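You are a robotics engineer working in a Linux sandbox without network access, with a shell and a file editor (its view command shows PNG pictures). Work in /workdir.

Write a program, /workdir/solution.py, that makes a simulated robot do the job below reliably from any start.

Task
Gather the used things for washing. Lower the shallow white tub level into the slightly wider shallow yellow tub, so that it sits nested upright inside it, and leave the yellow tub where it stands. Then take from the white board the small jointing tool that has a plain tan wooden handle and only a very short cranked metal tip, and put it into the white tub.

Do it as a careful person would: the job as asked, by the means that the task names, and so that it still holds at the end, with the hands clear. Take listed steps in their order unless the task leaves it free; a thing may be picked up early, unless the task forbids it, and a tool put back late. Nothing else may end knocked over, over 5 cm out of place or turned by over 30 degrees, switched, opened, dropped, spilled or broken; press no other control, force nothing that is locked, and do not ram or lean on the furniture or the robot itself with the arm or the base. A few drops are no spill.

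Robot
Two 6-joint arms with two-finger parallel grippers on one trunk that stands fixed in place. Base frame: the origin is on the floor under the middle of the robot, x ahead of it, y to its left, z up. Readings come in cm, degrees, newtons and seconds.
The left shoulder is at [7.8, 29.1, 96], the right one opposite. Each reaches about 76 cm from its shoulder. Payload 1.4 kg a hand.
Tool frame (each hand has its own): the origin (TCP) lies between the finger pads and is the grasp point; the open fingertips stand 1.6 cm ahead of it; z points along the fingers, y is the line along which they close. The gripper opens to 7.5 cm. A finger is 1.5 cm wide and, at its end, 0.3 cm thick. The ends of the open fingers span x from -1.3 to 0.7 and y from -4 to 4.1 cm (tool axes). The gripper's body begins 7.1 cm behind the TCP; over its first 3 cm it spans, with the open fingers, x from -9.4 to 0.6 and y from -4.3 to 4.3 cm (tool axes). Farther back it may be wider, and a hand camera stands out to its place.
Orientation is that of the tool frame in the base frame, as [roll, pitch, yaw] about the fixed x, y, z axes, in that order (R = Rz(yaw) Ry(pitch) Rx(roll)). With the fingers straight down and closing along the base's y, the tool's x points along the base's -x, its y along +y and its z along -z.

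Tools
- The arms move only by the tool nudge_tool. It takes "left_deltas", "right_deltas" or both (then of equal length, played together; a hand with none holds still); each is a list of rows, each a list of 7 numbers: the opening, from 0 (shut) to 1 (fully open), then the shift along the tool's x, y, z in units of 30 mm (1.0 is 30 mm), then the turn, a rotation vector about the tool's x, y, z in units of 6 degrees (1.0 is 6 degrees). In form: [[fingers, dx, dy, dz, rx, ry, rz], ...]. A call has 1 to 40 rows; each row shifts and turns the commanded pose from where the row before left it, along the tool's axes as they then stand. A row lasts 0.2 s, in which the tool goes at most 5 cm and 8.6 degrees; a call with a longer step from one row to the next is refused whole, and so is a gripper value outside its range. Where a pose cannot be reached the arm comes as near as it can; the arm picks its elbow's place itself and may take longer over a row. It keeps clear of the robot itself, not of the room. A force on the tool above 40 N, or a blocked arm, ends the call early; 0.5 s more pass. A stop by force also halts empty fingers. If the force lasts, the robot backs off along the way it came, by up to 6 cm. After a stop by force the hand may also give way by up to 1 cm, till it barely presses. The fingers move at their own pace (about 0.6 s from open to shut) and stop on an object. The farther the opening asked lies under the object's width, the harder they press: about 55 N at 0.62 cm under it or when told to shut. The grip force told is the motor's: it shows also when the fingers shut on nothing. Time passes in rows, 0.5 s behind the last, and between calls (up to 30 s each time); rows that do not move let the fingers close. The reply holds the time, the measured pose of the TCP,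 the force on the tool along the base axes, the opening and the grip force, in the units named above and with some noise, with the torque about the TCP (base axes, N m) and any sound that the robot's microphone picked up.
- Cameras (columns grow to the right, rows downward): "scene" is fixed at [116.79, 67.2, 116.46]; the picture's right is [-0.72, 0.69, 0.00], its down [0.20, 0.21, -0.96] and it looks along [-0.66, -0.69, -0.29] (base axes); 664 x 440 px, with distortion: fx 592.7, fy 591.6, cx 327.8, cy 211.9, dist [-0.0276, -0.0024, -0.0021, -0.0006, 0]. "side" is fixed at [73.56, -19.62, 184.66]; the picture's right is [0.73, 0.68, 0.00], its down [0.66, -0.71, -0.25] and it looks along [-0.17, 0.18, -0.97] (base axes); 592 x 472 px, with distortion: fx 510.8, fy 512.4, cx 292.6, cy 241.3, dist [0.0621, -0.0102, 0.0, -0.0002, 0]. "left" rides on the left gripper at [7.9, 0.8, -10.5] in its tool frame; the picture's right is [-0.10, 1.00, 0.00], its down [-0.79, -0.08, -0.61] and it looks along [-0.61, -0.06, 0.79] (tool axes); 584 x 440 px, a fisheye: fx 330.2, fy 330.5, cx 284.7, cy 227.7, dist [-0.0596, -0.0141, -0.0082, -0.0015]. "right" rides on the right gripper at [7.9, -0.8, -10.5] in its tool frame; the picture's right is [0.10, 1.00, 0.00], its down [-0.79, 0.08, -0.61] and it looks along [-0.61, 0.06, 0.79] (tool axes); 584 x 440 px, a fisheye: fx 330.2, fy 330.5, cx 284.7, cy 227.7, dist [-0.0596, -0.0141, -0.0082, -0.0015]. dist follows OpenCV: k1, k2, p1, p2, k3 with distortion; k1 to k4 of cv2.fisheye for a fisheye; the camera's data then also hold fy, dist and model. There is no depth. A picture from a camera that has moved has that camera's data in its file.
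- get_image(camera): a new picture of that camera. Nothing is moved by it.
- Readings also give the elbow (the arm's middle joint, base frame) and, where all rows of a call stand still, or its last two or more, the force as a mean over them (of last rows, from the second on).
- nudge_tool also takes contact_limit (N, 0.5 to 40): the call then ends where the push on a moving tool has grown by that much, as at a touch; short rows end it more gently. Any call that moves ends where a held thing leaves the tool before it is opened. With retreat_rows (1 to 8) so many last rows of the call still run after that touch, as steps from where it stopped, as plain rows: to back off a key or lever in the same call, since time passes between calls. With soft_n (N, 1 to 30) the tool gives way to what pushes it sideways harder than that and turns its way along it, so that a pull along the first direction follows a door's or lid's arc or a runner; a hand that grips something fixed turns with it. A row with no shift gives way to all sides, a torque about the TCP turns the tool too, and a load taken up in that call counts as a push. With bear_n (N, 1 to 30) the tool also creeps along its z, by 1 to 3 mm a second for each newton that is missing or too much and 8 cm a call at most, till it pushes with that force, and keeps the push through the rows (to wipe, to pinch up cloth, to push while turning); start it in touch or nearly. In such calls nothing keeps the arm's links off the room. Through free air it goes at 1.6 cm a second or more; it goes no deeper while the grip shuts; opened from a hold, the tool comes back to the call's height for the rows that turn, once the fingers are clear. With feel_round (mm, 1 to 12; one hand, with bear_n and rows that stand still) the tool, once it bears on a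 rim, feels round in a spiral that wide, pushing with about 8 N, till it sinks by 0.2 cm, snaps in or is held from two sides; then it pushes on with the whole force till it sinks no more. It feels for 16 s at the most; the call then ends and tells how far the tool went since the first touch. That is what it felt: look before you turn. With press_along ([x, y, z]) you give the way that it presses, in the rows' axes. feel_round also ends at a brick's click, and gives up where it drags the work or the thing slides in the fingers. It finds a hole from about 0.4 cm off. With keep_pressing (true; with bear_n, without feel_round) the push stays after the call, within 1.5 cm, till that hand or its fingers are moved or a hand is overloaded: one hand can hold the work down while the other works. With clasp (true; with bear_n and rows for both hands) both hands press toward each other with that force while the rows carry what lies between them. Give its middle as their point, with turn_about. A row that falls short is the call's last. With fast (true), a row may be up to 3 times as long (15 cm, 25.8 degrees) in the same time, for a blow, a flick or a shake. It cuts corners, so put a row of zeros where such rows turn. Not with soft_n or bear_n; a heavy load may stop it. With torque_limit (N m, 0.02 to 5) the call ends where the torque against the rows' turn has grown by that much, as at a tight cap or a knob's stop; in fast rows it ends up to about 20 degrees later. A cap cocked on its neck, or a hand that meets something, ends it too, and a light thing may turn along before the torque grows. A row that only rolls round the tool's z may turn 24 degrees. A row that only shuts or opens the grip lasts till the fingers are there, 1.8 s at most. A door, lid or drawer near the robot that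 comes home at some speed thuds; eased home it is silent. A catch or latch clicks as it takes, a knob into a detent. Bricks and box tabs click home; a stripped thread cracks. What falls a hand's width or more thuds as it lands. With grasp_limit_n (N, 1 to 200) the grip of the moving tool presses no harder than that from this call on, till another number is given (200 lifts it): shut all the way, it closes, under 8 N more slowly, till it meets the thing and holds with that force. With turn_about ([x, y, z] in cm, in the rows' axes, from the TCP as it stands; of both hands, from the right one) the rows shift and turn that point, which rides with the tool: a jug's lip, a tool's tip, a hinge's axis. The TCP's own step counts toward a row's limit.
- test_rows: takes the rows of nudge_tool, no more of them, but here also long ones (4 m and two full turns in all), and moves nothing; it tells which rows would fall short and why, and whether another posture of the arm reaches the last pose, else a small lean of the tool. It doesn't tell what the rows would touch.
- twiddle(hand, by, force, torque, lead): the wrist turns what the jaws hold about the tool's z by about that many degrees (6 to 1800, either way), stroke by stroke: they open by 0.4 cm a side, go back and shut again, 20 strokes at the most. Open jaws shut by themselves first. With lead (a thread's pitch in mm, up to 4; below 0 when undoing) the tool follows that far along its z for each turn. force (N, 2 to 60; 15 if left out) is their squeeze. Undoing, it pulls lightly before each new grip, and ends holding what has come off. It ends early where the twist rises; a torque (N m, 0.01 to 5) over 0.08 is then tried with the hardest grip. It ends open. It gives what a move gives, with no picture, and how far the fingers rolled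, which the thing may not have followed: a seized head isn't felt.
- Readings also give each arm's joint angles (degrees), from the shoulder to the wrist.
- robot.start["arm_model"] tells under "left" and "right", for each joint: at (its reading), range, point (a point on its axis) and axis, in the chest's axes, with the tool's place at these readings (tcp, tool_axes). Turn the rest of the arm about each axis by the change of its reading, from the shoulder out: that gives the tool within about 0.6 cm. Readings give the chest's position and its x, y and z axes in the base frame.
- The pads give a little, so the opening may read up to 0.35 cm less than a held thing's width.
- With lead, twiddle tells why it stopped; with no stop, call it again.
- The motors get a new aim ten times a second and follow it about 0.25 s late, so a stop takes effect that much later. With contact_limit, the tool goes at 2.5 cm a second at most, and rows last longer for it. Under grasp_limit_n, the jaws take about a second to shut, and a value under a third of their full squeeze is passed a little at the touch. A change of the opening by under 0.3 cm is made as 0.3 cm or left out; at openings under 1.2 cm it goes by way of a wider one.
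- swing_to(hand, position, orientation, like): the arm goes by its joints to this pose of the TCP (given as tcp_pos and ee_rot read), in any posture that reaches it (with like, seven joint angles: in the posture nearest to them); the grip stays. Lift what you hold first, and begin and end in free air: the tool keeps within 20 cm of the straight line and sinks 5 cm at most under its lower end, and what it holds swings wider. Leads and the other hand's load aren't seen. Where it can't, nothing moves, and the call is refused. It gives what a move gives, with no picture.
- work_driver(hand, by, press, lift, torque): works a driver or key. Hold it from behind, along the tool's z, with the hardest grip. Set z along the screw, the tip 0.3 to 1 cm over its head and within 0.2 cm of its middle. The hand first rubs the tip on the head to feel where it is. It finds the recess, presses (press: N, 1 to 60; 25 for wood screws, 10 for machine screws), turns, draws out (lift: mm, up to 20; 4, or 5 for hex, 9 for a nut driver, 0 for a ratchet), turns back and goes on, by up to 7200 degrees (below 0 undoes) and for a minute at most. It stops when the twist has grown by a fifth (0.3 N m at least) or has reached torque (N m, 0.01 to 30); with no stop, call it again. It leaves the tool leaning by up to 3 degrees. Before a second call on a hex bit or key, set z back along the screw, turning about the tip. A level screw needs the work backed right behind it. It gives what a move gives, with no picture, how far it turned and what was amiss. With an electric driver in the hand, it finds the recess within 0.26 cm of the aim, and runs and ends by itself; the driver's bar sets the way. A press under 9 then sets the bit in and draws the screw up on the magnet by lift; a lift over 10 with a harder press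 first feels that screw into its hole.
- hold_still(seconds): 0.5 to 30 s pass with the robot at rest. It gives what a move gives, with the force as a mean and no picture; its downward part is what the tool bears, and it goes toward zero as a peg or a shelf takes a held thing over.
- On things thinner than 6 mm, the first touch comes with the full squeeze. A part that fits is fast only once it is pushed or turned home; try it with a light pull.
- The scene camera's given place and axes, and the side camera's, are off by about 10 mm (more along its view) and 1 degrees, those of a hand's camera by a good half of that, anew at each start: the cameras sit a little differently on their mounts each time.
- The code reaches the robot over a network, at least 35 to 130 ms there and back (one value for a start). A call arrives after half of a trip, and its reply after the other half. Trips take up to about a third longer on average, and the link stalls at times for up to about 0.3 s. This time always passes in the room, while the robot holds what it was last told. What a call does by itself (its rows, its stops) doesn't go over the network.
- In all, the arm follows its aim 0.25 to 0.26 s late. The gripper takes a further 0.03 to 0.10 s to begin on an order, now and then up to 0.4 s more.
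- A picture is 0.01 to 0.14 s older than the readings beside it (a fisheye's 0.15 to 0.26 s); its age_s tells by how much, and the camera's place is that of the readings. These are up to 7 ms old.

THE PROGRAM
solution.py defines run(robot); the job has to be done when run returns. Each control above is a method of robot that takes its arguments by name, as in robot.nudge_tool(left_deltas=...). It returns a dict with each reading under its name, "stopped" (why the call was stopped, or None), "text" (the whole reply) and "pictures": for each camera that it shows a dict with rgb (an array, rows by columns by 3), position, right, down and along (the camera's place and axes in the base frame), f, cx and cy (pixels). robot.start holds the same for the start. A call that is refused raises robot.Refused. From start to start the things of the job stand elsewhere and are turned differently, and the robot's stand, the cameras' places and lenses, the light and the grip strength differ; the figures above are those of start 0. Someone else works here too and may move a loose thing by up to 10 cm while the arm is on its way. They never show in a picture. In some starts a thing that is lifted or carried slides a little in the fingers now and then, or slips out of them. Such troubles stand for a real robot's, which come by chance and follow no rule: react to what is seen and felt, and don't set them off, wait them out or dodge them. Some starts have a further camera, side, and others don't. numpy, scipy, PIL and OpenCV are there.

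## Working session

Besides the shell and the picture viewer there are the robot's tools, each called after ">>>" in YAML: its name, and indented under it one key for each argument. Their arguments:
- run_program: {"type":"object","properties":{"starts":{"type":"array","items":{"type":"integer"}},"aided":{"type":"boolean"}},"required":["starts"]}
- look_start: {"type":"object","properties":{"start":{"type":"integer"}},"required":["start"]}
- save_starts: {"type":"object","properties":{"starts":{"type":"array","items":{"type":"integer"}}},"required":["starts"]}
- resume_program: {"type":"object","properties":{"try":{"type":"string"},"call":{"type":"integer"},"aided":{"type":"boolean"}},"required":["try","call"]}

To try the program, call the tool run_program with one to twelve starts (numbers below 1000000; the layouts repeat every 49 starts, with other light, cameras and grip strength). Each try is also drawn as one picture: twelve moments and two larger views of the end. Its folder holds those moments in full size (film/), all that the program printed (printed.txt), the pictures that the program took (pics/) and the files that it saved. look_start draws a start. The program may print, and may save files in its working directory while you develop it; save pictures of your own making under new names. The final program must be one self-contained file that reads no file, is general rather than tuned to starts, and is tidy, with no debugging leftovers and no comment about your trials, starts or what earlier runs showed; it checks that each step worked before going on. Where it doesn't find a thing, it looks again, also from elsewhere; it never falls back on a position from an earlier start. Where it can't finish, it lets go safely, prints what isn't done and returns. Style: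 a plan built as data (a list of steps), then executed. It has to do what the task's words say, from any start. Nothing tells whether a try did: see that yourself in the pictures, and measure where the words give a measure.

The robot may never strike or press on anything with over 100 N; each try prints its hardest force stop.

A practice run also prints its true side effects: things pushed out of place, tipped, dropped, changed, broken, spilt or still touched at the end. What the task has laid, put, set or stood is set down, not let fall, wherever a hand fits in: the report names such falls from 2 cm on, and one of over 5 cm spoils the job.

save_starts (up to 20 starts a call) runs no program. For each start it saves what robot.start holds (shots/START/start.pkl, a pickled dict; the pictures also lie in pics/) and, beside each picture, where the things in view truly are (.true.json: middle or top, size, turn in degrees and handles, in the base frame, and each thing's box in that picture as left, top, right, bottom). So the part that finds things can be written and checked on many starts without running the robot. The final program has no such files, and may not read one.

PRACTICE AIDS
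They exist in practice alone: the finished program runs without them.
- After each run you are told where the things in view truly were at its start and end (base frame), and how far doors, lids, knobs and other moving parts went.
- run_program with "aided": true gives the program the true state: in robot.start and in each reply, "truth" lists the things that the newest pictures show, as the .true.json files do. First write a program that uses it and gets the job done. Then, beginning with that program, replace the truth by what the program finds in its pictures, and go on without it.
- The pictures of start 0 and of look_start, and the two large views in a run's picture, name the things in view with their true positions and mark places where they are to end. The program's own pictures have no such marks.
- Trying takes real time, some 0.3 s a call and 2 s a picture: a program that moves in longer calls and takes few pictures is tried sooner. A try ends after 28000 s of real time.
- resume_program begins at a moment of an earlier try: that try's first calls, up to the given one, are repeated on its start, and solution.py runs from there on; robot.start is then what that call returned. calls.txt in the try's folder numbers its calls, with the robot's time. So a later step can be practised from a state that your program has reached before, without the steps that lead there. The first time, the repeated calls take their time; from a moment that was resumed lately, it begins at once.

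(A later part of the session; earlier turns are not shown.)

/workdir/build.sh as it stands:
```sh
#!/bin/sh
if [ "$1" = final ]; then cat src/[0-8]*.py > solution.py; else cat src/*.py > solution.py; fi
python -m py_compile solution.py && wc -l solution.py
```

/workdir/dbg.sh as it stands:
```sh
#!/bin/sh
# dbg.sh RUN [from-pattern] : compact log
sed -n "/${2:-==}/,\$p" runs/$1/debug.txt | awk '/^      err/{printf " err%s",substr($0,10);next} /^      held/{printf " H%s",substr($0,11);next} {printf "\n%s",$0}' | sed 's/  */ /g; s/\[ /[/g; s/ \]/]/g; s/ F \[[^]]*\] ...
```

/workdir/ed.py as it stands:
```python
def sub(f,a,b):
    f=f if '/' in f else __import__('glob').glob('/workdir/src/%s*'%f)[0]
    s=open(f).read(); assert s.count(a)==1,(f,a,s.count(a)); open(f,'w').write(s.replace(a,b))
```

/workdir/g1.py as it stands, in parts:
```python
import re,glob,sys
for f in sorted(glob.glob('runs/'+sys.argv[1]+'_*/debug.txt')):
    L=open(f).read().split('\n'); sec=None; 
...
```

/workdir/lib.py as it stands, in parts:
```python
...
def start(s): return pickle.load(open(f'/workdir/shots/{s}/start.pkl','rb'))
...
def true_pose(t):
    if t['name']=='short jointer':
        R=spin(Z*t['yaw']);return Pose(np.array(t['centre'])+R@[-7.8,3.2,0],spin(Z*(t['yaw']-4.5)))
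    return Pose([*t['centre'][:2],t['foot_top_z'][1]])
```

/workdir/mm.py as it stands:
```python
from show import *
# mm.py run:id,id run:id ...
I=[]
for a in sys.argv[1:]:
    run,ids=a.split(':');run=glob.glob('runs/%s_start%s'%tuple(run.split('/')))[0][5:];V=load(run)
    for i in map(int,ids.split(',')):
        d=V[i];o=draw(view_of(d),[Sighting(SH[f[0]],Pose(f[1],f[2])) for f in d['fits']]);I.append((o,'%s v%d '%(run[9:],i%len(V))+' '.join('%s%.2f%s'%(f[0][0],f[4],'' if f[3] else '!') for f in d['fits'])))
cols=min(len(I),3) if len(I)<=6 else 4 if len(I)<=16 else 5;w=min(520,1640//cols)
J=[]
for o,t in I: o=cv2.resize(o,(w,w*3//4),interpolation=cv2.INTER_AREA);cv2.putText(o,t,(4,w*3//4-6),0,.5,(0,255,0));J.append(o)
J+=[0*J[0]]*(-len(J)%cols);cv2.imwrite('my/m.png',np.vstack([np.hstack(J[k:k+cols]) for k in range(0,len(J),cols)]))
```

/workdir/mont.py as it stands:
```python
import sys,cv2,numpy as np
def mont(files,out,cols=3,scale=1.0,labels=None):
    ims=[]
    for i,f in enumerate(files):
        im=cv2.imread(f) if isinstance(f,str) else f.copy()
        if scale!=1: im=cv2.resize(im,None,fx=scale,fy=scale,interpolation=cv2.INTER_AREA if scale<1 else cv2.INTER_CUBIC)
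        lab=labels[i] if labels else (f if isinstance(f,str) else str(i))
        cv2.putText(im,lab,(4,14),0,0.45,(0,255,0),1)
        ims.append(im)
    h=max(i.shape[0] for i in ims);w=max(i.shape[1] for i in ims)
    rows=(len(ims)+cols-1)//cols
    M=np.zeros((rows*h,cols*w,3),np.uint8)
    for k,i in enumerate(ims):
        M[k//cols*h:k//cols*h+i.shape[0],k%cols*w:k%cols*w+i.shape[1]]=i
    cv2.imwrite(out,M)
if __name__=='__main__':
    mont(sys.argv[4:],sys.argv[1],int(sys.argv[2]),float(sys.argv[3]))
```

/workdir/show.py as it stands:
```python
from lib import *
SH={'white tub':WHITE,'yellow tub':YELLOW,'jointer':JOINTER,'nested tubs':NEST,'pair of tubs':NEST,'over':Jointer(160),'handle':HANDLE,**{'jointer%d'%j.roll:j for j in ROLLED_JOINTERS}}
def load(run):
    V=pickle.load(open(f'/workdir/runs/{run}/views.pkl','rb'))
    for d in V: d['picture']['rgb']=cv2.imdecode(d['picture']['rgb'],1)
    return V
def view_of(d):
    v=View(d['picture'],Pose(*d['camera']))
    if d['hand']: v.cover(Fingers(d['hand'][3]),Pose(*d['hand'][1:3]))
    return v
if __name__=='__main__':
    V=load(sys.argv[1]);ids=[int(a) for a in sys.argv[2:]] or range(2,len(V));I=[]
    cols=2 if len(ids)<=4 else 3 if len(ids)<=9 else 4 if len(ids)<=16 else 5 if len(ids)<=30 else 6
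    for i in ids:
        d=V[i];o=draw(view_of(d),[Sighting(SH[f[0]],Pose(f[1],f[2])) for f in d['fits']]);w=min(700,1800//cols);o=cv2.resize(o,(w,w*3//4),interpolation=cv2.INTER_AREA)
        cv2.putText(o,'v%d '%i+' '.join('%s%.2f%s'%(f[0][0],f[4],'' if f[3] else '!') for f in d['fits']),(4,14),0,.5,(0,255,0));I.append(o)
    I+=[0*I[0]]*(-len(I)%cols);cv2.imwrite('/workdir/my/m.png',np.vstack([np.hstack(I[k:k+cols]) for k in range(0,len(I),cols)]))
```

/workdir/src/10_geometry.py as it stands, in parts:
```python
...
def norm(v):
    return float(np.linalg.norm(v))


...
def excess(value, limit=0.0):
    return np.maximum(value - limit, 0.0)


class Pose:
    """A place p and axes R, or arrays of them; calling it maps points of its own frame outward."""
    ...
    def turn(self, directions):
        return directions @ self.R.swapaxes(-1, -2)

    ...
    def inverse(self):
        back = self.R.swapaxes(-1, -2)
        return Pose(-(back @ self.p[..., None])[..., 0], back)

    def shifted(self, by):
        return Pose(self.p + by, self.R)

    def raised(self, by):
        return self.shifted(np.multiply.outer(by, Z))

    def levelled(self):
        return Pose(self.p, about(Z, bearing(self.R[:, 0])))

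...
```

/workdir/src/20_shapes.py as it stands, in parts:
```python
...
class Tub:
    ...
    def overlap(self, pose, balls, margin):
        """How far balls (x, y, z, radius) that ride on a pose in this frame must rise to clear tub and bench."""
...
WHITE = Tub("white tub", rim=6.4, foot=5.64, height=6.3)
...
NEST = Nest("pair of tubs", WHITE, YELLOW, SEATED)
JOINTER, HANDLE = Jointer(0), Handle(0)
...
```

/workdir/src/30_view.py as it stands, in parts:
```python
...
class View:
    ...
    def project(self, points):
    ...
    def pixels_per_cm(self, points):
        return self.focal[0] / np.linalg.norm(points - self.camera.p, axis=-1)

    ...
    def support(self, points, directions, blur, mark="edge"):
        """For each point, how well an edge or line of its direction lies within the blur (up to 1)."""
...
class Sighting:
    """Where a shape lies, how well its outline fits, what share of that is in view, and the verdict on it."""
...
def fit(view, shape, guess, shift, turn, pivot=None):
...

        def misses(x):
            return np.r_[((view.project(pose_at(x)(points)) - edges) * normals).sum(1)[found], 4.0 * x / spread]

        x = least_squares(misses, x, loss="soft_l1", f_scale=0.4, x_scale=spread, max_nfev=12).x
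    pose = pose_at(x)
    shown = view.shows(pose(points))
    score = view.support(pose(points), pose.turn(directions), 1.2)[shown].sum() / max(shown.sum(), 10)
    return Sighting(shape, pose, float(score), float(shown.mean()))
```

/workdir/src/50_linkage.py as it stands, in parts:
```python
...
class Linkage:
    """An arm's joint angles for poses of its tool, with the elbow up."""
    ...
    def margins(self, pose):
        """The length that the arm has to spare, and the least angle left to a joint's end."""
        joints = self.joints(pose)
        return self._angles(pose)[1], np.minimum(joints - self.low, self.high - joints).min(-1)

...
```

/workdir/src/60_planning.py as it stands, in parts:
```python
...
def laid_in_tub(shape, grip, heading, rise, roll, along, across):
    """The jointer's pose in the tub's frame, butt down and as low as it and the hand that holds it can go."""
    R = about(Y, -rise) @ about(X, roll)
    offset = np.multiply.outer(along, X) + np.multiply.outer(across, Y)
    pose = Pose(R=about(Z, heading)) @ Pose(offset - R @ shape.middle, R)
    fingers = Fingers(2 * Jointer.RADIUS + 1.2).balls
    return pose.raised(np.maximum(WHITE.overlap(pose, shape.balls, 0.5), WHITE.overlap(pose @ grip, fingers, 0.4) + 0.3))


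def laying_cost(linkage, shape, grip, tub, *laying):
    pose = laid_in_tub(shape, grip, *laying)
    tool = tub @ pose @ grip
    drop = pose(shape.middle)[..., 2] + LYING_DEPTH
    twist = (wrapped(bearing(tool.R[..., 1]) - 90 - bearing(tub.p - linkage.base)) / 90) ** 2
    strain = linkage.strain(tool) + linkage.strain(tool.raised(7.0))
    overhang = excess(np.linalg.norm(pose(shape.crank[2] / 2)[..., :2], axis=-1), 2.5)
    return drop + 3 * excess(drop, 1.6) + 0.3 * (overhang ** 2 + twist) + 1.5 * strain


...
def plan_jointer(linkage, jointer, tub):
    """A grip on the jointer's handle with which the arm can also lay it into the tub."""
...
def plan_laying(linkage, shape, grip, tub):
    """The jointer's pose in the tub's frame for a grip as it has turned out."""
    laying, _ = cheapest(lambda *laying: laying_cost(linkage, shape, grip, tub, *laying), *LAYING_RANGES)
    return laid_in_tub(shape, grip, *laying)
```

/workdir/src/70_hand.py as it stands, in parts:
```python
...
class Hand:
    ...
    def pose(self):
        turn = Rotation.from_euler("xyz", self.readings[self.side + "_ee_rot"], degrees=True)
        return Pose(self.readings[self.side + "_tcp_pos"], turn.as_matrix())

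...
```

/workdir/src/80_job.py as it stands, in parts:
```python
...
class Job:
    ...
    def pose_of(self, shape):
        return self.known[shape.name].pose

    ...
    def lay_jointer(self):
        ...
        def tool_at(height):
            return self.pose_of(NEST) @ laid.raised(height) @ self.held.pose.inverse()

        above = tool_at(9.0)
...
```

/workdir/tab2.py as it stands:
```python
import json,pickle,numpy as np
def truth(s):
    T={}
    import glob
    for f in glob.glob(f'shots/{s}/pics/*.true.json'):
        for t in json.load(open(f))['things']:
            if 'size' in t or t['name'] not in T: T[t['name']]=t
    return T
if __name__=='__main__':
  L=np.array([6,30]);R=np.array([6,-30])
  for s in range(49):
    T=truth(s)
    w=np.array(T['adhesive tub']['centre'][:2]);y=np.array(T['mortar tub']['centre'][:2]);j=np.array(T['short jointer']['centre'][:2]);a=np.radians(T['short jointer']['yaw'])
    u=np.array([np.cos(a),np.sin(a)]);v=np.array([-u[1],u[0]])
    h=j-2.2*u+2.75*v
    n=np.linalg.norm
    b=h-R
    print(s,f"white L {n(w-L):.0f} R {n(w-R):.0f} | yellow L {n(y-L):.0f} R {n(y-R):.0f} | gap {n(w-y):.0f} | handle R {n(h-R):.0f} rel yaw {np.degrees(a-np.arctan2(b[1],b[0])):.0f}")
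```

>>> run_program:
  starts: [119,120,121,122,123,124,125,126,127,128,129,130]

```text
start 119: the program ran to its end; ended at 177 s after 81 calls; force stops 0; side effects: none; picture: runs/027_start119/film.png
truly, at the start (base frame, cm): adhesive tub middle [79.4, 29.3, 79.4], turned -117.0 degrees; mortar tub middle [61.2, 7.3, 79.7], turned -39.0 degrees; short jointer middle [63.0, -32.3, 79.2], turned 22.0 degrees
truly, at the end (base frame, cm): adhesive tub middle [60.4, 7.8, 80.7], turned -155.0 degrees; mortar tub middle [60.5, 7.8, 79.7], turned -37.0 degrees; short jointer middle [62.4, 8.0, 82.8], turned 45.0 degrees
truly, parts that move: safety drawer slides from 0 (shut) to 330 (open) mm: 0 at the start, 0 to 0 on the way, 0 at the end; fixings drawer slides from 0 (shut) to 330 (open) mm: 0 at the start, 0 to 0 on the way, 0 at the end
Done: the tubs are nested and the jointer lies in the white one.
cpu 55 views 29

start 120: the program ran to its end; ended at 142 s after 58 calls; force stops 0; side effects: none; picture: runs/027_start120/film.png
truly, at the start (base frame, cm): adhesive tub middle [65.9, 21.5, 79.4], turned 132.0 degrees; mortar tub middle [49.3, -8.8, 79.7], turned 67.0 degrees; short jointer middle [63.0, -32.3, 79.2], turned 22.0 degrees
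truly, at the end (base frame, cm): adhesive tub middle [49.5, -8.9, 80.7], turned 93.0 degrees; mortar tub middle [49.6, -8.8, 79.7], turned 67.0 degrees; short jointer middle [51.7, -9.1, 82.8], turned 44.0 degrees
truly, parts that move: safety drawer slides from 0 (shut) to 330 (open) mm: 0 at the start, 0 to 0 on the way, 0 at the end; fixings drawer slides from 0 (shut) to 330 (open) mm: 0 at the start, 0 to 0 on the way, 0 at the end
Done: the tubs are nested and the jointer lies in the white one.
cpu 44 views 23

start 121: the program ran to its end; ended at 144 s after 61 calls; force stops 0; side effects: none; picture: runs/027_start121/film.png
truly, at the start (base frame, cm): adhesive tub middle [48.6, 24.2, 79.4], turned 132.0 degrees; mortar tub middle [39.5, -18.9, 79.7], turned 166.0 degrees; short jointer middle [77.4, -23.3, 79.2], turned 67.0 degrees
truly, at the end (base frame, cm): adhesive tub middle [39.7, -18.7, 80.7], turned 105.0 degrees; mortar tub middle [39.7, -18.6, 79.7], turned 165.0 degrees; short jointer middle [41.5, -18.8, 83.3], turned 27.0 degrees
truly, parts that move: safety drawer slides from 0 (shut) to 330 (open) mm: 0 at the start, 0 to 0 on the way, 0 at the end; fixings drawer slides from 0 (shut) to 330 (open) mm: 0 at the start, 0 to 0 on the way, 0 at the end
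Done: the tubs are nested and the jointer lies in the white one.
cpu 43 views 24

start 122: the program ran to its end; ended at 198 s after 82 calls; force stops 0; side effects: none; picture: runs/027_start122/film.png
truly, at the start (base frame, cm): adhesive tub middle [70.1, 29.9, 79.4], turned -152.0 degrees; mortar tub middle [55.5, 4.7, 79.7], turned -143.0 degrees; short jointer middle [63.0, -32.3, 79.2], turned 22.0 degrees
truly, at the end (base frame, cm): adhesive tub middle [55.3, 4.9, 80.7], turned -155.0 degrees; mortar tub middle [55.3, 4.8, 79.7], turned -144.0 degrees; short jointer middle [57.8, 5.7, 82.6], turned 67.0 degrees
truly, parts that move: safety drawer slides from 0 (shut) to 330 (open) mm: 0 at the start, 0 to 0 on the way, 0 at the end; fixings drawer slides from 0 (shut) to 330 (open) mm: 0 at the start, 0 to 0 on the way, 0 at the end
Setback in 'lay it into the white tub': stopped in row 4 (right hand): the held thing left the tool; the commanded pose is now the measured one
Setback in 'see that it lies in the tub': the white tub still looks empty
Done: the tubs are nested and the jointer lies in the white one.
cpu 67 views 31

start 123: the program ran to its end; ended at 135 s after 57 calls; force stops 0; side effects: none; picture: runs/027_start123/film.png
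truly, at the start (base frame, cm): adhesive tub middle [58.1, 21.3, 79.4], turned -73.0 degrees; mortar tub middle [43.4, 7.5, 79.7], turned 103.0 degrees; short jointer middle [55.9, -32.3, 79.2], turned 22.0 degrees
truly, at the end (base frame, cm): adhesive tub middle [43.1, 7.6, 80.7], turned -88.0 degrees; mortar tub middle [43.0, 7.7, 79.7], turned 103.0 degrees; short jointer middle [45.3, 7.9, 82.6], turned 52.0 degrees; pointing jointer middle [60.7, -42.6, 79.2], turned -14.0 degrees
truly, parts that move: safety drawer slides from 0 (shut) to 330 (open) mm: 0 at the start, 0 to 0 on the way, 0 at the end; fixings drawer slides from 0 (shut) to 330 (open) mm: 0 at the start, 0 to 0 on the way, 0 at the end
Done: the tubs are nested and the jointer lies in the white one.
cpu 41 views 22

start 124: the program ran to its end; ended at 166 s after 68 calls; force stops 0; side effects: none; picture: runs/027_start124/film.png
truly, at the start (base frame, cm): adhesive tub middle [45.6, 28.6, 79.4], turned -89.0 degrees; mortar tub middle [46.6, -10.6, 79.7], turned -88.0 degrees; short jointer middle [72.4, -38.3, 79.2], turned 67.0 degrees; tan rag middle [61.3, -16.3, 76.5], its own corners [[63.8, -7.2, 76.9], [55.9, -19.4, 76.3], [64.0, -25.2, 76.7], [56.0, -13.2, 76.3]], 62% lying open
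truly, at the end (base frame, cm): adhesive tub middle [46.4, -10.8, 80.7], turned -146.0 degrees; mortar tub middle [46.3, -10.9, 79.7], turned -89.0 degrees; short jointer middle [49.8, -10.3, 82.2], turned 50.0 degrees
truly, parts that move: safety drawer slides from 0 (shut) to 330 (open) mm: 0 at the start, 0 to 0 on the way, 0 at the end; fixings drawer slides from 0 (shut) to 330 (open) mm: 0 at the start, 0 to 0 on the way, 0 at the end
Done: the tubs are nested and the jointer lies in the white one.
cpu 55 views 27

start 125: the program ran to its end; ended at 148 s after 63 calls; force stops 0; side effects: none; picture: runs/027_start125/film.png
truly, at the start (base frame, cm): adhesive tub middle [74.2, 24.3, 79.4], turned 163.0 degrees; mortar tub middle [44.0, 2.1, 79.7], turned -21.0 degrees; short jointer middle [59.5, -35.8, 79.2], turned 22.0 degrees
truly, at the end (base frame, cm): adhesive tub middle [43.8, 2.6, 80.7], turned 166.0 degrees; mortar tub middle [43.8, 2.6, 79.7], turned -22.0 degrees; short jointer middle [46.2, 2.3, 82.6], turned 35.0 degrees; pointing jointer middle [64.3, -46.1, 79.2], turned -14.0 degrees
truly, parts that move: safety drawer slides from 0 (shut) to 330 (open) mm: 0 at the start, 0 to 0 on the way, 0 at the end; fixings drawer slides from 0 (shut) to 330 (open) mm: 0 at the start, 0 to 0 on the way, 0 at the end
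Done: the tubs are nested and the jointer lies in the white one.
cpu 44 views 24

start 126: the program ran to its end; ended at 158 s after 64 calls; force stops 0; side effects: none; picture: runs/027_start126/film.png
truly, at the start (base frame, cm): adhesive tub middle [70.6, 9.1, 79.4], turned -35.0 degrees; mortar tub middle [40.3, 2.8, 79.7], turned -122.0 degrees; short jointer middle [55.9, -32.3, 79.2], turned 22.0 degrees
truly, at the end (base frame, cm): adhesive tub middle [40.1, 2.7, 80.7], turned -27.0 degrees; mortar tub middle [40.0, 2.6, 79.7], turned -123.0 degrees; short jointer middle [42.4, 3.1, 82.7], turned 55.0 degrees; pointing jointer middle [60.7, -42.6, 79.2], turned -14.0 degrees
truly, parts that move: safety drawer slides from 0 (shut) to 330 (open) mm: 0 at the start, 0 to 0 on the way, 0 at the end
solution.py:454: RuntimeWarning: Mean of empty slice.
  merit = view.support(poses(points), poses.turn(directions), blur).mean(1) - 0.003 * ((tries / spread) ** 2).sum(1)
  ret = um.true_divide(
Done: the tubs are nested and the jointer lies in the white one.
cpu 53 views 26

start 127: the program ran to its end; ended at 143 s after 64 calls; force stops 0; side effects: none; picture: runs/027_start127/film.png
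truly, at the start (base frame, cm): adhesive tub middle [68.7, 32.1, 79.4], turned -76.0 degrees; mortar tub middle [44.3, 7.1, 79.7], turned 83.0 degrees; short jointer middle [59.5, -28.8, 79.2], turned 22.0 degrees
truly, at the end (base frame, cm): adhesive tub middle [43.9, 7.2, 80.7], turned -133.0 degrees; mortar tub middle [44.0, 7.3, 79.7], turned 82.0 degrees; short jointer middle [46.3, 7.0, 82.7], turned 48.0 degrees; pointing jointer middle [64.3, -39.1, 79.2], turned -14.0 degrees
truly, parts that move: safety drawer slides from 0 (shut) to 330 (open) mm: 0 at the start, 0 to 0 on the way, 0 at the end; fixings drawer slides from 0 (shut) to 330 (open) mm: 0 at the start, 0 to 0 on the way, 0 at the end
Done: the tubs are nested and the jointer lies in the white one.
cpu 45 views 25

start 128: the program ran to its end; ended at 211 s after 90 calls; force stops 0; side effects: none; picture: runs/027_start128/film.png
truly, at the start (base frame, cm): adhesive tub middle [58.5, 26.8, 79.4], turned 135.0 degrees; mortar tub middle [45.7, -1.4, 79.7], turned -71.0 degrees; short jointer middle [59.5, -28.8, 79.2], turned 22.0 degrees
truly, at the end (base frame, cm): adhesive tub middle [45.9, -1.6, 80.7], turned 110.0 degrees; mortar tub middle [46.0, -1.5, 79.7], turned -70.0 degrees; short jointer middle [48.3, -1.9, 82.8], turned 46.0 degrees; pointing jointer middle [64.3, -39.1, 79.2], turned -14.0 degrees
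truly, parts that move: safety drawer slides from 0 (shut) to 330 (open) mm: 0 at the start, 0 to 0 on the way, 0 at the end; fixings drawer slides from 0 (shut) to 330 (open) mm: 0 at the start, 0 to 0 on the way, 0 at the end
Setback in 'pick up the jointer': stopped in row 5 (right hand): the held thing left the tool; the commanded pose is now the measured one
Setback in 'pick up the jointer': stopped in row 6 (right hand): the held thing left the tool; the commanded pose is now the measured one
Done: the tubs are nested and the jointer lies in the white one.
cpu 78 views 33

start 129: the program ran to its end; ended at 139 s after 58 calls; force stops 0; side effects: none; picture: runs/027_start129/film.png
truly, at the start (base frame, cm): adhesive tub middle [70.7, 23.5, 79.4], turned -74.0 degrees; mortar tub middle [56.1, 10.3, 79.7], turned -62.0 degrees; short jointer middle [55.9, -32.3, 79.2], turned 22.0 degrees
truly, at the end (base frame, cm): adhesive tub middle [56.1, 10.4, 80.7], turned -119.0 degrees; mortar tub middle [56.1, 10.4, 79.7], turned -61.0 degrees; short jointer middle [58.3, 11.1, 82.7], turned 68.0 degrees; pointing jointer middle [60.7, -42.6, 79.2], turned -14.0 degrees
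truly, parts that move: safety drawer slides from 0 (shut) to 330 (open) mm: 0 at the start, 0 to 0 on the way, 0 at the end; fixings drawer slides from 0 (shut) to 330 (open) mm: 0 at the start, 0 to 0 on the way, 0 at the end
Done: the tubs are nested and the jointer lies in the white one.
cpu 45 views 25

start 130: the program ran to its end; ended at 151 s after 62 calls; force stops 0; side effects: none; picture: runs/027_start130/film.png
truly, at the start (base frame, cm): adhesive tub middle [53.3, 26.2, 79.4], turned 130.0 degrees; mortar tub middle [38.8, -6.3, 79.7], turned -114.0 degrees; short jointer middle [77.4, -33.3, 79.2], turned 67.0 degrees
truly, at the end (base frame, cm): adhesive tub middle [38.8, -6.3, 80.7], turned 81.0 degrees; mortar tub middle [38.7, -6.4, 79.7], turned -114.0 degrees; short jointer middle [41.9, -3.4, 80.7], turned 34.0 degrees
truly, parts that move: safety drawer slides from 0 (shut) to 330 (open) mm: 0 at the start, 0 to 0 on the way, 0 at the end; fixings drawer slides from 0 (shut) to 330 (open) mm: 0 at the start, 0 to 0 on the way, 0 at the end
Done: the tubs are nested and the jointer lies in the white one.
cpu 43 views 25
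```

```bash
cd /workdir && ./dbg.sh 027_start130 "== pick up the jointer" 150 | head -40; ./dbg.sh 027_start126 "==" 140 | grep -v "^ plan" | head -24; ls runs/027_start130/film; python mm.py 027/130:20,21,22,23,24 027/124:24,25,26
```

```text
== pick up the jointer
 plan 4.0 [5.7 34.9 -38 0.9 -0.1 53.3 26.6 25.2 1.7 0.2]
 plan 21351.1 [9.2 58 -38 -0.4 40 84.6 42.3 34.9 2.9 1.5]
 #40 t107 r n14 [69 -40.9 90.1] w 7.5 g 0.1 err [0 0.1 -0.3] 0.3 m 4.6 43
 v17 jointer OK of 3 like 0.64 sc 0.66 seen 1.00 [75.3 -34 80.2] [-3 -2 60] mot 0.000
 #42 t111 r n9 [72.1 -34 83.5] w 3.6 g 0.1 err [-0 -0 -0.2] 0.3 m 4.1 49
 v18 jointer OK of 3 like 0.71 sc 0.72 seen 1.00 [74.8 -33.1 80.5] [-3 -2 60] mot 0.000
 #44 t113 r n2 [71.7 -33.1 84.1] w 3.6 g 0.1 err [0.1 -0.1 0.1] 0.6 m 4.6 49
 v19 jointer OK of 3 like 0.69 sc 0.70 seen 1.00 [74.8 -33.1 80.8] [-3 -3 60] mot 0.000
 #46 t116 r n4 [73.5 -34.1 81.9] w 3.6 g 0.1 err [0.2 -0 0.2] 0.7 m 3.0 49
 #47 t117 r n1 [73.3 -34 81.8] w 3.6 g 0.1 err [-0 0.1 0.1] 0.4 m 3.0 49
 v20 jointer OK of 3 like 0.71 sc 0.74 seen 0.91 [74.7 -33.3 80.4] [-3 -3 60] mot 0.017
 #49 t119 r n2 [73.3 -34 81.8] w 2.34 g 51.2 
 #50 t121 r n4 [72.9 -34 85.2] w 2.34 g 50.6 err [-0.4 0 -0.6] 1.5 m 3.2 48
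 v21 jointer OK of 3 like 0.69 sc 0.76 seen 0.76 [74.5 -33.3 83.9] [-3 -3 61] mot 0.021 H [-0.2 0 2.1] [13 -140 44]
== lay it into the white tub
 plan 2.0 [43 29.1 21.4 1.4 0.5]
 #52 t129 r n28 [32.1 -7.6 93.2] w 2.34 g 51.1 err [-0 -0.4 -0.9] 1.4 m 32.8 24
 v22 jointer OK of 3 like 0.63 sc 0.72 seen 0.76 [33.8 -6.6 92.4] [22 -21 47] mot 0.020 H [-0.2 0 2.1] [14 -141 40]
 v22 pair of tubs OK of 3 like 0.73 sc 0.73 seen 0.74 [38.5 -5.5 85.5] [1 -2 0] col 1.17
 #54 t132 r n6 [37 -6 91.3] w 2.34 g 51.7 err [-0.3 -0.5 -0.9] 1.4 m 31.5 27
 #55 t134 r n2 [37.5 -5.5 92.2] w 2.34 g 50.8 err [0.1 -0 0.1] 0.7 m 31.5 27
 v23 jointer OK of 3 like 0.60 sc 0.69 seen 0.77 [39.1 -4.4 91.5] [31 -23 47] mot 0.016 H [-0.1 0 2.1] [14 -141 40]
 v23 pair of tubs OK of 3 like 0.66 sc 0.66 seen 0.66 [38.6 -5.4 85.4] [0 -1 0] col 1.25
 #57 t139 r n11 [37.7 -5.2 85.2] w 2.34 g 51.0 err [0 0 -0.2] 0.3 m 33.0 23
 #58 t140 r n2 [37.8 -5.2 85.2] w 3.75 g 0.1 
 #59 t143 r n7 [36.2 -6.4 90.3] w 3.75 g 0.1 err [0.3 0.1 0.5] 1.3 m 33.6 22
== see that it lies in the tub
 plan 0.0 [8 25 0]
 plan 0.0 [12.7 25.1 -0.6]
 #60 t146 r n12 [35.9 -8.1 96] w 7.5 g 0.1 err [-0.1 0 0.2] 0.6 m 8.2 19
 v24 pair of tubs OK of 5 like 0.66 sc 0.66 seen 1.00 [39.4 -5.5 84.4] [-2 -1 0] col 1.25
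 #62 t151 r n14 [24.9 -46 102] w 7.5 g 0.0 err [-0.2 0.1 -0] 0.5 m 12.2 8


== clear the view
 #1 t5 r n14 [24.8 -46 102] w 7.5 g 0.0 err [-0.3 0.1 -0] 0.3 m 12.1 8
 #2 t8 l n12 [24.9 45.9 101.8] w 7.5 g 0.0 err [-0.2 -0.2 -0.2] 0.3 m 12.1 8
== find the tubs
 v2 yellow tub OK of 5 like 0.78 sc 0.85 seen 1.00 [40.7 2.7 85.3] [-1 7 0] col 0.69
 #5 t15 l n16 [38.3 3.8 95.1] w 7.5 g 0.0 err [0.2 0.1 0.3] 0.8 m 4.9 16
 v4 yellow tub OK of 5 like 0.73 sc 0.80 seen 1.00 [39.9 3 83.1] [-1 2 0] col 0.42
 v2 white tub OK of 5 like 0.72 sc 0.79 seen 1.00 [70.3 8.8 84.1] [-0 -0 0] col 1.23
 #7 t22 l n10 [59.2 12 94.3] w 7.5 g 0.0 err [-0 0.2 -0] 0.5 m 2.7 40
 v5 white tub OK of 5 like 0.57 sc 0.64 seen 1.00 [70.5 9.5 82] [-2 1 -0] col 1.29
== draw the white tub within easy reach
== pick up the white tub
 #9 t27 l n8 [60.1 11.4 89.5] w 7.5 g 0.1 err [0.1 -0.1 -0.4] 0.8 m 8.4 71
 v6 white tub OK of 3 like 0.63 sc 0.63 seen 1.00 [70.5 9.5 81.9] [-3 1 0] col 1.16
 #11 t31 l n9 [65.1 5.3 84.1] w 4.5 g 0.1 err [-0.1 0.3 -0.3] 0.2 m 2.9 51
 #12 t32 l n1 [65.3 5.1 84.3] w 4.5 g 0.1 err [0.1 0 -0.1] 0.2 m 2.9 51
 v7 white tub OK of 3 like 0.57 sc 0.57 seen 0.90 [70.5 9.2 82] [-3 1 0] col 1.20
 v7 white tub OK of 5 like 0.50 sc 0.57 seen 0.90 [70.5 9.2 82] [-3 1 -0] col 1.20
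 #14 t36 l n3 [65.7 5.2 81.3] w 4.5 g 0.1 err [-0 -0.1 0.1] 0.2 m 3.0 51
 v8 white tub OK of 3 like 0.45 sc 0.45 seen 0.93 [70.8 9.6 81.9] [-3 1 0] col 1.07
 v8 white tub OK of 5 like 0.71 sc 0.78 seen 0.97 [70.8 9.6 81.9] [-3 1 0] col 1.05
 #16 t40 l n1 [65.8 5.6 80.9] w 4.5 g 0.0 err [-0.2 -0 -0.3] 0.6 m 2.8 50
 #17 t41 l n2 [66.2 5.5 81.5] w 4.5 g 0.0 err [0.2 -0.1 0.3] 0.5 m 2.8 50
00_0s.png
01_11s.png
02_27s.png
03_34s.png
04_50s.png
05_65s.png
06_81s.png
07_98s.png
08_113s.png
09_119s.png
10_139s.png
11_151s.png
```

View /workdir/my/m.png

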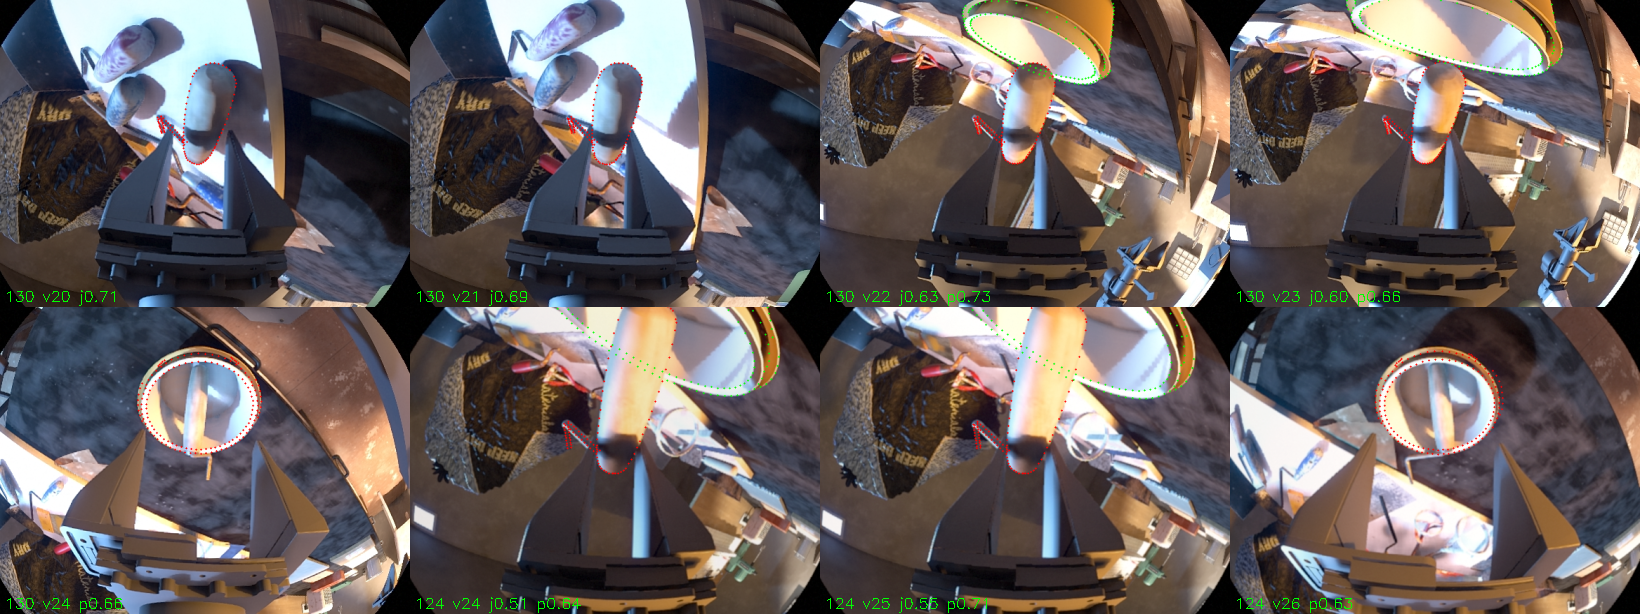

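```bash
cd /workdir && cat > endv.py <<'EOF'
from show import *
import glob,os
I=[]
for f in sorted(sum([glob.glob(f'runs/{a}*/views.pkl') for a in sys.argv[1:]],[])):
    run=f.split('/')[1];V=load(run);v=view_of(V[-1]);k=V[-1]['fits'][-1];P=Pose(k[1],k[2])
    c=v.project(P.p);r=int(11*v.pixels_per_cm(P.p))
    o=cv2.getRectSubPix(v.rgb[...,::-1].copy(),(2*r,2*r),tuple(map(float,c)));o=cv2.resize((255*(o/255.)**.7).astype(np.uint8),(200,200),interpolation=cv2.INTER_AREA)
    L=open(f.replace('views.pkl','debug.txt')).read().split('== lay it')[-1].split('\n')[1]
    cv2.putText(o,run[9:]+' '+' '.join(L.split('[')[1].strip(' ]').split()[1:]),(2,194),0,.4,(0,255,0));I.append(o)
while len(I)%8: I.append(I[0]*0)
cv2.imwrite('my/m.png',np.vstack([np.hstack(I[i:i+8]) for i in range(0,len(I),8)]))
EOF
python endv.py 026 027
```

```text
(no output)
```

View /workdir/my/m.png

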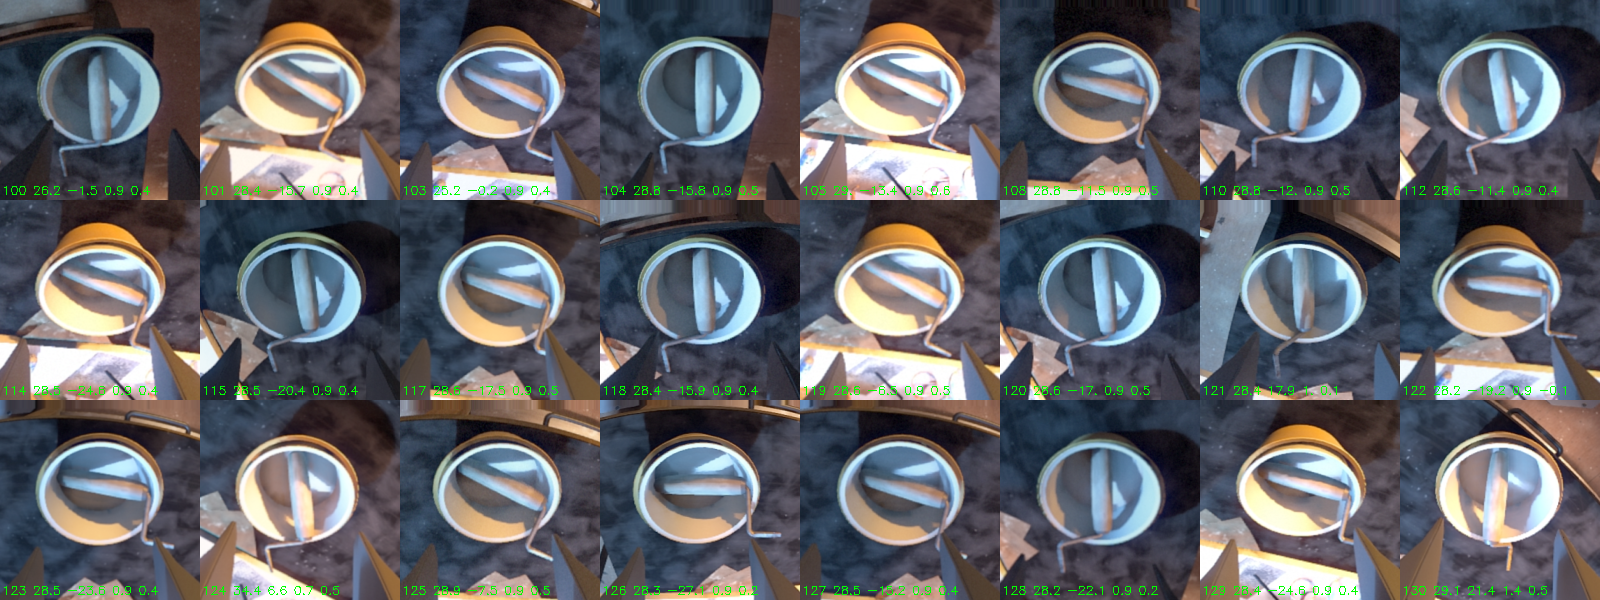

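```bash
cd /workdir && cat t11.py | head -30; python - <<'EOF'
from ed import sub
sub('30','''        merit = view.support(poses(points), poses.turn(directions), blur).mean(1) - 0.003 * ((tries / spread) ** 2).sum(1)
''','''        merit = view.support(poses(points), poses.turn(directions), blur).sum(1) / max(len(points), 1)
        merit -= 0.003 * ((tries / spread) ** 2).sum(1)
''')
sub('30','float(shown.mean()))','shown.sum() / max(len(shown), 1))')
sub('60','WHITE.overlap(pose, shape.balls, 0.5)','WHITE.overlap(pose, shape.balls, 0.15)')
sub('60','''    return drop + 3 * excess(drop, 1.6) + 0.3 * (overhang ** 2 + twist) + 1.5 * strain
''','''    slack = excess(WHITE.foot - 0.6, np.linalg.norm(pose.p[..., :2], axis=-1))      # behind the butt: lets the crank tip out
    return drop + 3 * excess(drop, 1.6) + 0.3 * (overhang ** 2 + twist) + 1.5 * (strain + slack)
''')
sub('80','''            return self.pose_of(NEST) @ laid.raised(height) @ self.held.pose.inverse()
''','''            """On a slant that takes the butt well past the rim and then up to the wall."""
            return self.pose_of(NEST) @ laid.shifted(height * (Z + 0.1 * laid.levelled().R[:, 0])) @ self.held.pose.inverse()
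''')
EOF
```

```text
from lib import *
import lib
from multiprocessing import Pool
np.set_printoptions(precision=0,suppress=True,linewidth=170)
_c=cheapest
def cheapest(*a):
    global last
    r=_c(*a);last=r[0];return r
lib.cheapest=cheapest
def one(s):
    T=truth(s);d=start(s);L={k:Linkage(d['arm_model'][k],np.array(d['chest position'])) for k in('left','right')}
    w,y,j=[true_pose(T[n]) for n in('adhesive tub','mortar tub','short jointer')];o=[];pre=''
    l=L['left']
    if l.distance(w.p)>EASY_REACH:
        g=plan_fetch(l,Sighting(WHITE,w),y);x=last;tool=w@g.grip;w=tool@g.squared.inverse();sh=plan_drawing(l,tool,w,y);w=w.shifted(sh)
        pre='\n    fetch %.1f %s sp %.1f shift %s -> %.0f gap %.1f'%(g.cost,x,l.margins(tool)[0],sh,l.distance(w.p),norm(w.p-y.p)-14)
    for k in L:
        g=plan_tub(L[k],Sighting(WHITE,w),y);o.append((g.cost,k,last,L[k].margins(w@g.grip)[0]))
    c,k,x,sp=min(o,key=lambda a:a[0])
    g=plan_jointer(L['right'],Sighting(JOINTER,j),y.raised(.85));x2=last
    p=plan_laying(L['right'],JOINTER,g.grip,y.raised(.85))
    return '%2d %s %.1f %s sp %.1f | %.1f %s sp %.1f | sp %.1f drop %.1f %s ctr %.1f'%(s,k[0],c,x[1:],sp,g.cost,x2[:4],L['right'].margins(j@g.grip)[0],L['right'].margins(y.raised(8)@p@g.grip)[0],p(JOINTER.middle)[2]+2.5,last,norm(p([7.8,-2.6,0])[:2]))+pre
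if __name__=='__main__':
    with Pool(2) as p: print('\n'.join(p.map(one,[int(a) for a in sys.argv[1:]] or range(49))))
```

```bash
cd /workdir && cat > t13.py <<'EOF'
from lib import *
from multiprocessing import Pool
np.set_printoptions(precision=1,suppress=True,linewidth=170)
_c=cheapest
import lib
def cheapest(*a):
    global last
    r=_c(*a);last=r[0];return r
lib.cheapest=cheapest
def one(s):
    T=truth(s);d=start(s);L=Linkage(d['arm_model']['right'],np.array(d['chest position']))
    w,y,j=[true_pose(T[n]) for n in('adhesive tub','mortar tub','short jointer')]
    g=plan_jointer(L,Sighting(JOINTER,j),y.raised(.85));x2=last
    p=plan_laying(L,JOINTER,g.squared,y.raised(.85))
    return '%2d %.1f %s sp %.1f | sp %.1f drop %.1f %s butt %.1f z %.1f ctr %.1f'%(s,g.cost,x2[:5].round(0),L.margins(j@g.grip)[0],L.margins(y.raised(8)@p@g.grip)[0],p(JOINTER.middle)[2]+2.5,last,norm(p.p[:2]),p.p[2],norm(p([7.8,-2.6,0])[:2]))
if __name__=='__main__':
    with Pool(2) as p: print('\n'.join(p.map(one,[int(a) for a in sys.argv[1:]] or range(49))))
EOF
OMP_NUM_THREADS=1 python t13.py 0 1 2 3 5 8 11 15 18 21 23 26 32 33 36 41 45 46
```

```text
 0 0.2 [ 7. 30.  8.  0.  0.] sp 4.8 | sp 3.1 drop 0.0 [ 38.2  26.9 -13.5   0.7   0.6] butt 5.1 z -5.4 ctr 2.5
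 1 0.1 [ 7. 29.  8.  1.  0.] sp 4.2 | sp 20.5 drop -0.0 [ 27.2  26.2 -15.8   0.8   0.9] butt 5.1 z -5.4 ctr 2.3
 2 0.5 [ 7. 33. -0.  0.  0.] sp 3.6 | sp 22.8 drop 0.4 [41.1 26.2 -8.3  0.7  0.8] butt 5.1 z -4.9 ctr 2.5
 3 -0.1 [ 7. 21.  7.  0.  0.] sp 8.2 | sp 4.4 drop -0.1 [ 43.7  25.  -21.9   0.7   0.5] butt 5.1 z -5.3 ctr 2.5
 5 0.5 [ 7. 33.  2.  1.  0.] sp 3.8 | sp 5.8 drop 0.4 [42.6 25.5 -8.8  0.7  0.8] butt 5.1 z -4.8 ctr 2.5
 8 4.8 [  9.  13. -27.   1.   7.] sp 4.2 | sp 2.5 drop 1.8 [102.   50.5 -15.4   0.1   2.5] butt 4.7 z -5.7 ctr 0.4
11 1.2 [ 8. 27. -4.  0.  0.] sp 4.7 | sp 2.2 drop 0.9 [ 62.7  34.3 -15.3   0.2   0.4] butt 5.1 z -5.2 ctr 2.3
15 0.6 [ 7. 33. -2.  0.  0.] sp 3.8 | sp 2.8 drop 0.4 [49.1 26.5 -7.1  0.7  0.8] butt 5.1 z -4.9 ctr 2.5
18 0.1 [ 8. 29.  8.  0.  0.] sp 4.2 | sp 6.7 drop -0.1 [ 48.5  25.6 -18.8   0.7   0.7] butt 5.1 z -5.3 ctr 2.4
21 0.1 [ 7. 29.  9.  0. -0.] sp 4.4 | sp 2.9 drop -0.0 [ 45.7  26.6 -14.8   0.7   0.7] butt 5.1 z -5.4 ctr 2.4
23 3.1 [  7.  36. -38.   1.   0.] sp 2.7 | sp 35.8 drop 1.5 [31.8 27.3 15.1  0.6 -0.1] butt 5.1 z -3.9 ctr 3.4
26 1.6 [  8.  23. -31.   0.   0.] sp 2.9 | sp 25.1 drop 0.6 [48.3 33.6  4.6  0.3  0.1] butt 5.0 z -5.5 ctr 3.0
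32 3.0 [  7.  33. -38.   1.  -0.] sp 2.6 | sp 31.2 drop 1.4 [47.9 30.  18.7  0.5 -0.2] butt 5.1 z -4.3 ctr 3.4
33 -0.0 [ 8. 25. 10.  0.  0.] sp 5.9 | sp 9.5 drop -0.1 [ 42.9  25.  -23.4   0.7   0.6] butt 5.1 z -5.3 ctr 2.4
36 -0.0 [ 7. 20.  8.  0. -0.] sp 4.8 | sp 5.8 drop -0.1 [ 37.3  25.  -21.7   0.7   0.5] butt 5.1 z -5.3 ctr 2.5
41 2.0 [  9.  22. -12.   1.   0.] sp 3.8 | sp 2.5 drop 1.3 [ 95.9  42.1 -21.3   0.1   1.5] butt 4.9 z -5.5 ctr 1.0
45 -0.1 [ 7. 16.  6.  0.  0.] sp 6.5 | sp 10.1 drop -0.1 [ 52.   25.  -22.3   0.7   0.5] butt 5.1 z -5.3 ctr 2.5
46 1.5 [  8.  28. -28.   1.   0.] sp 2.9 | sp 35.0 drop 0.6 [23.8 33.3  5.2  0.3  0.3] butt 5.0 z -5.4 ctr 2.8
```

```bash
cd /workdir && ./build.sh
```

```text
1502 solution.py
```

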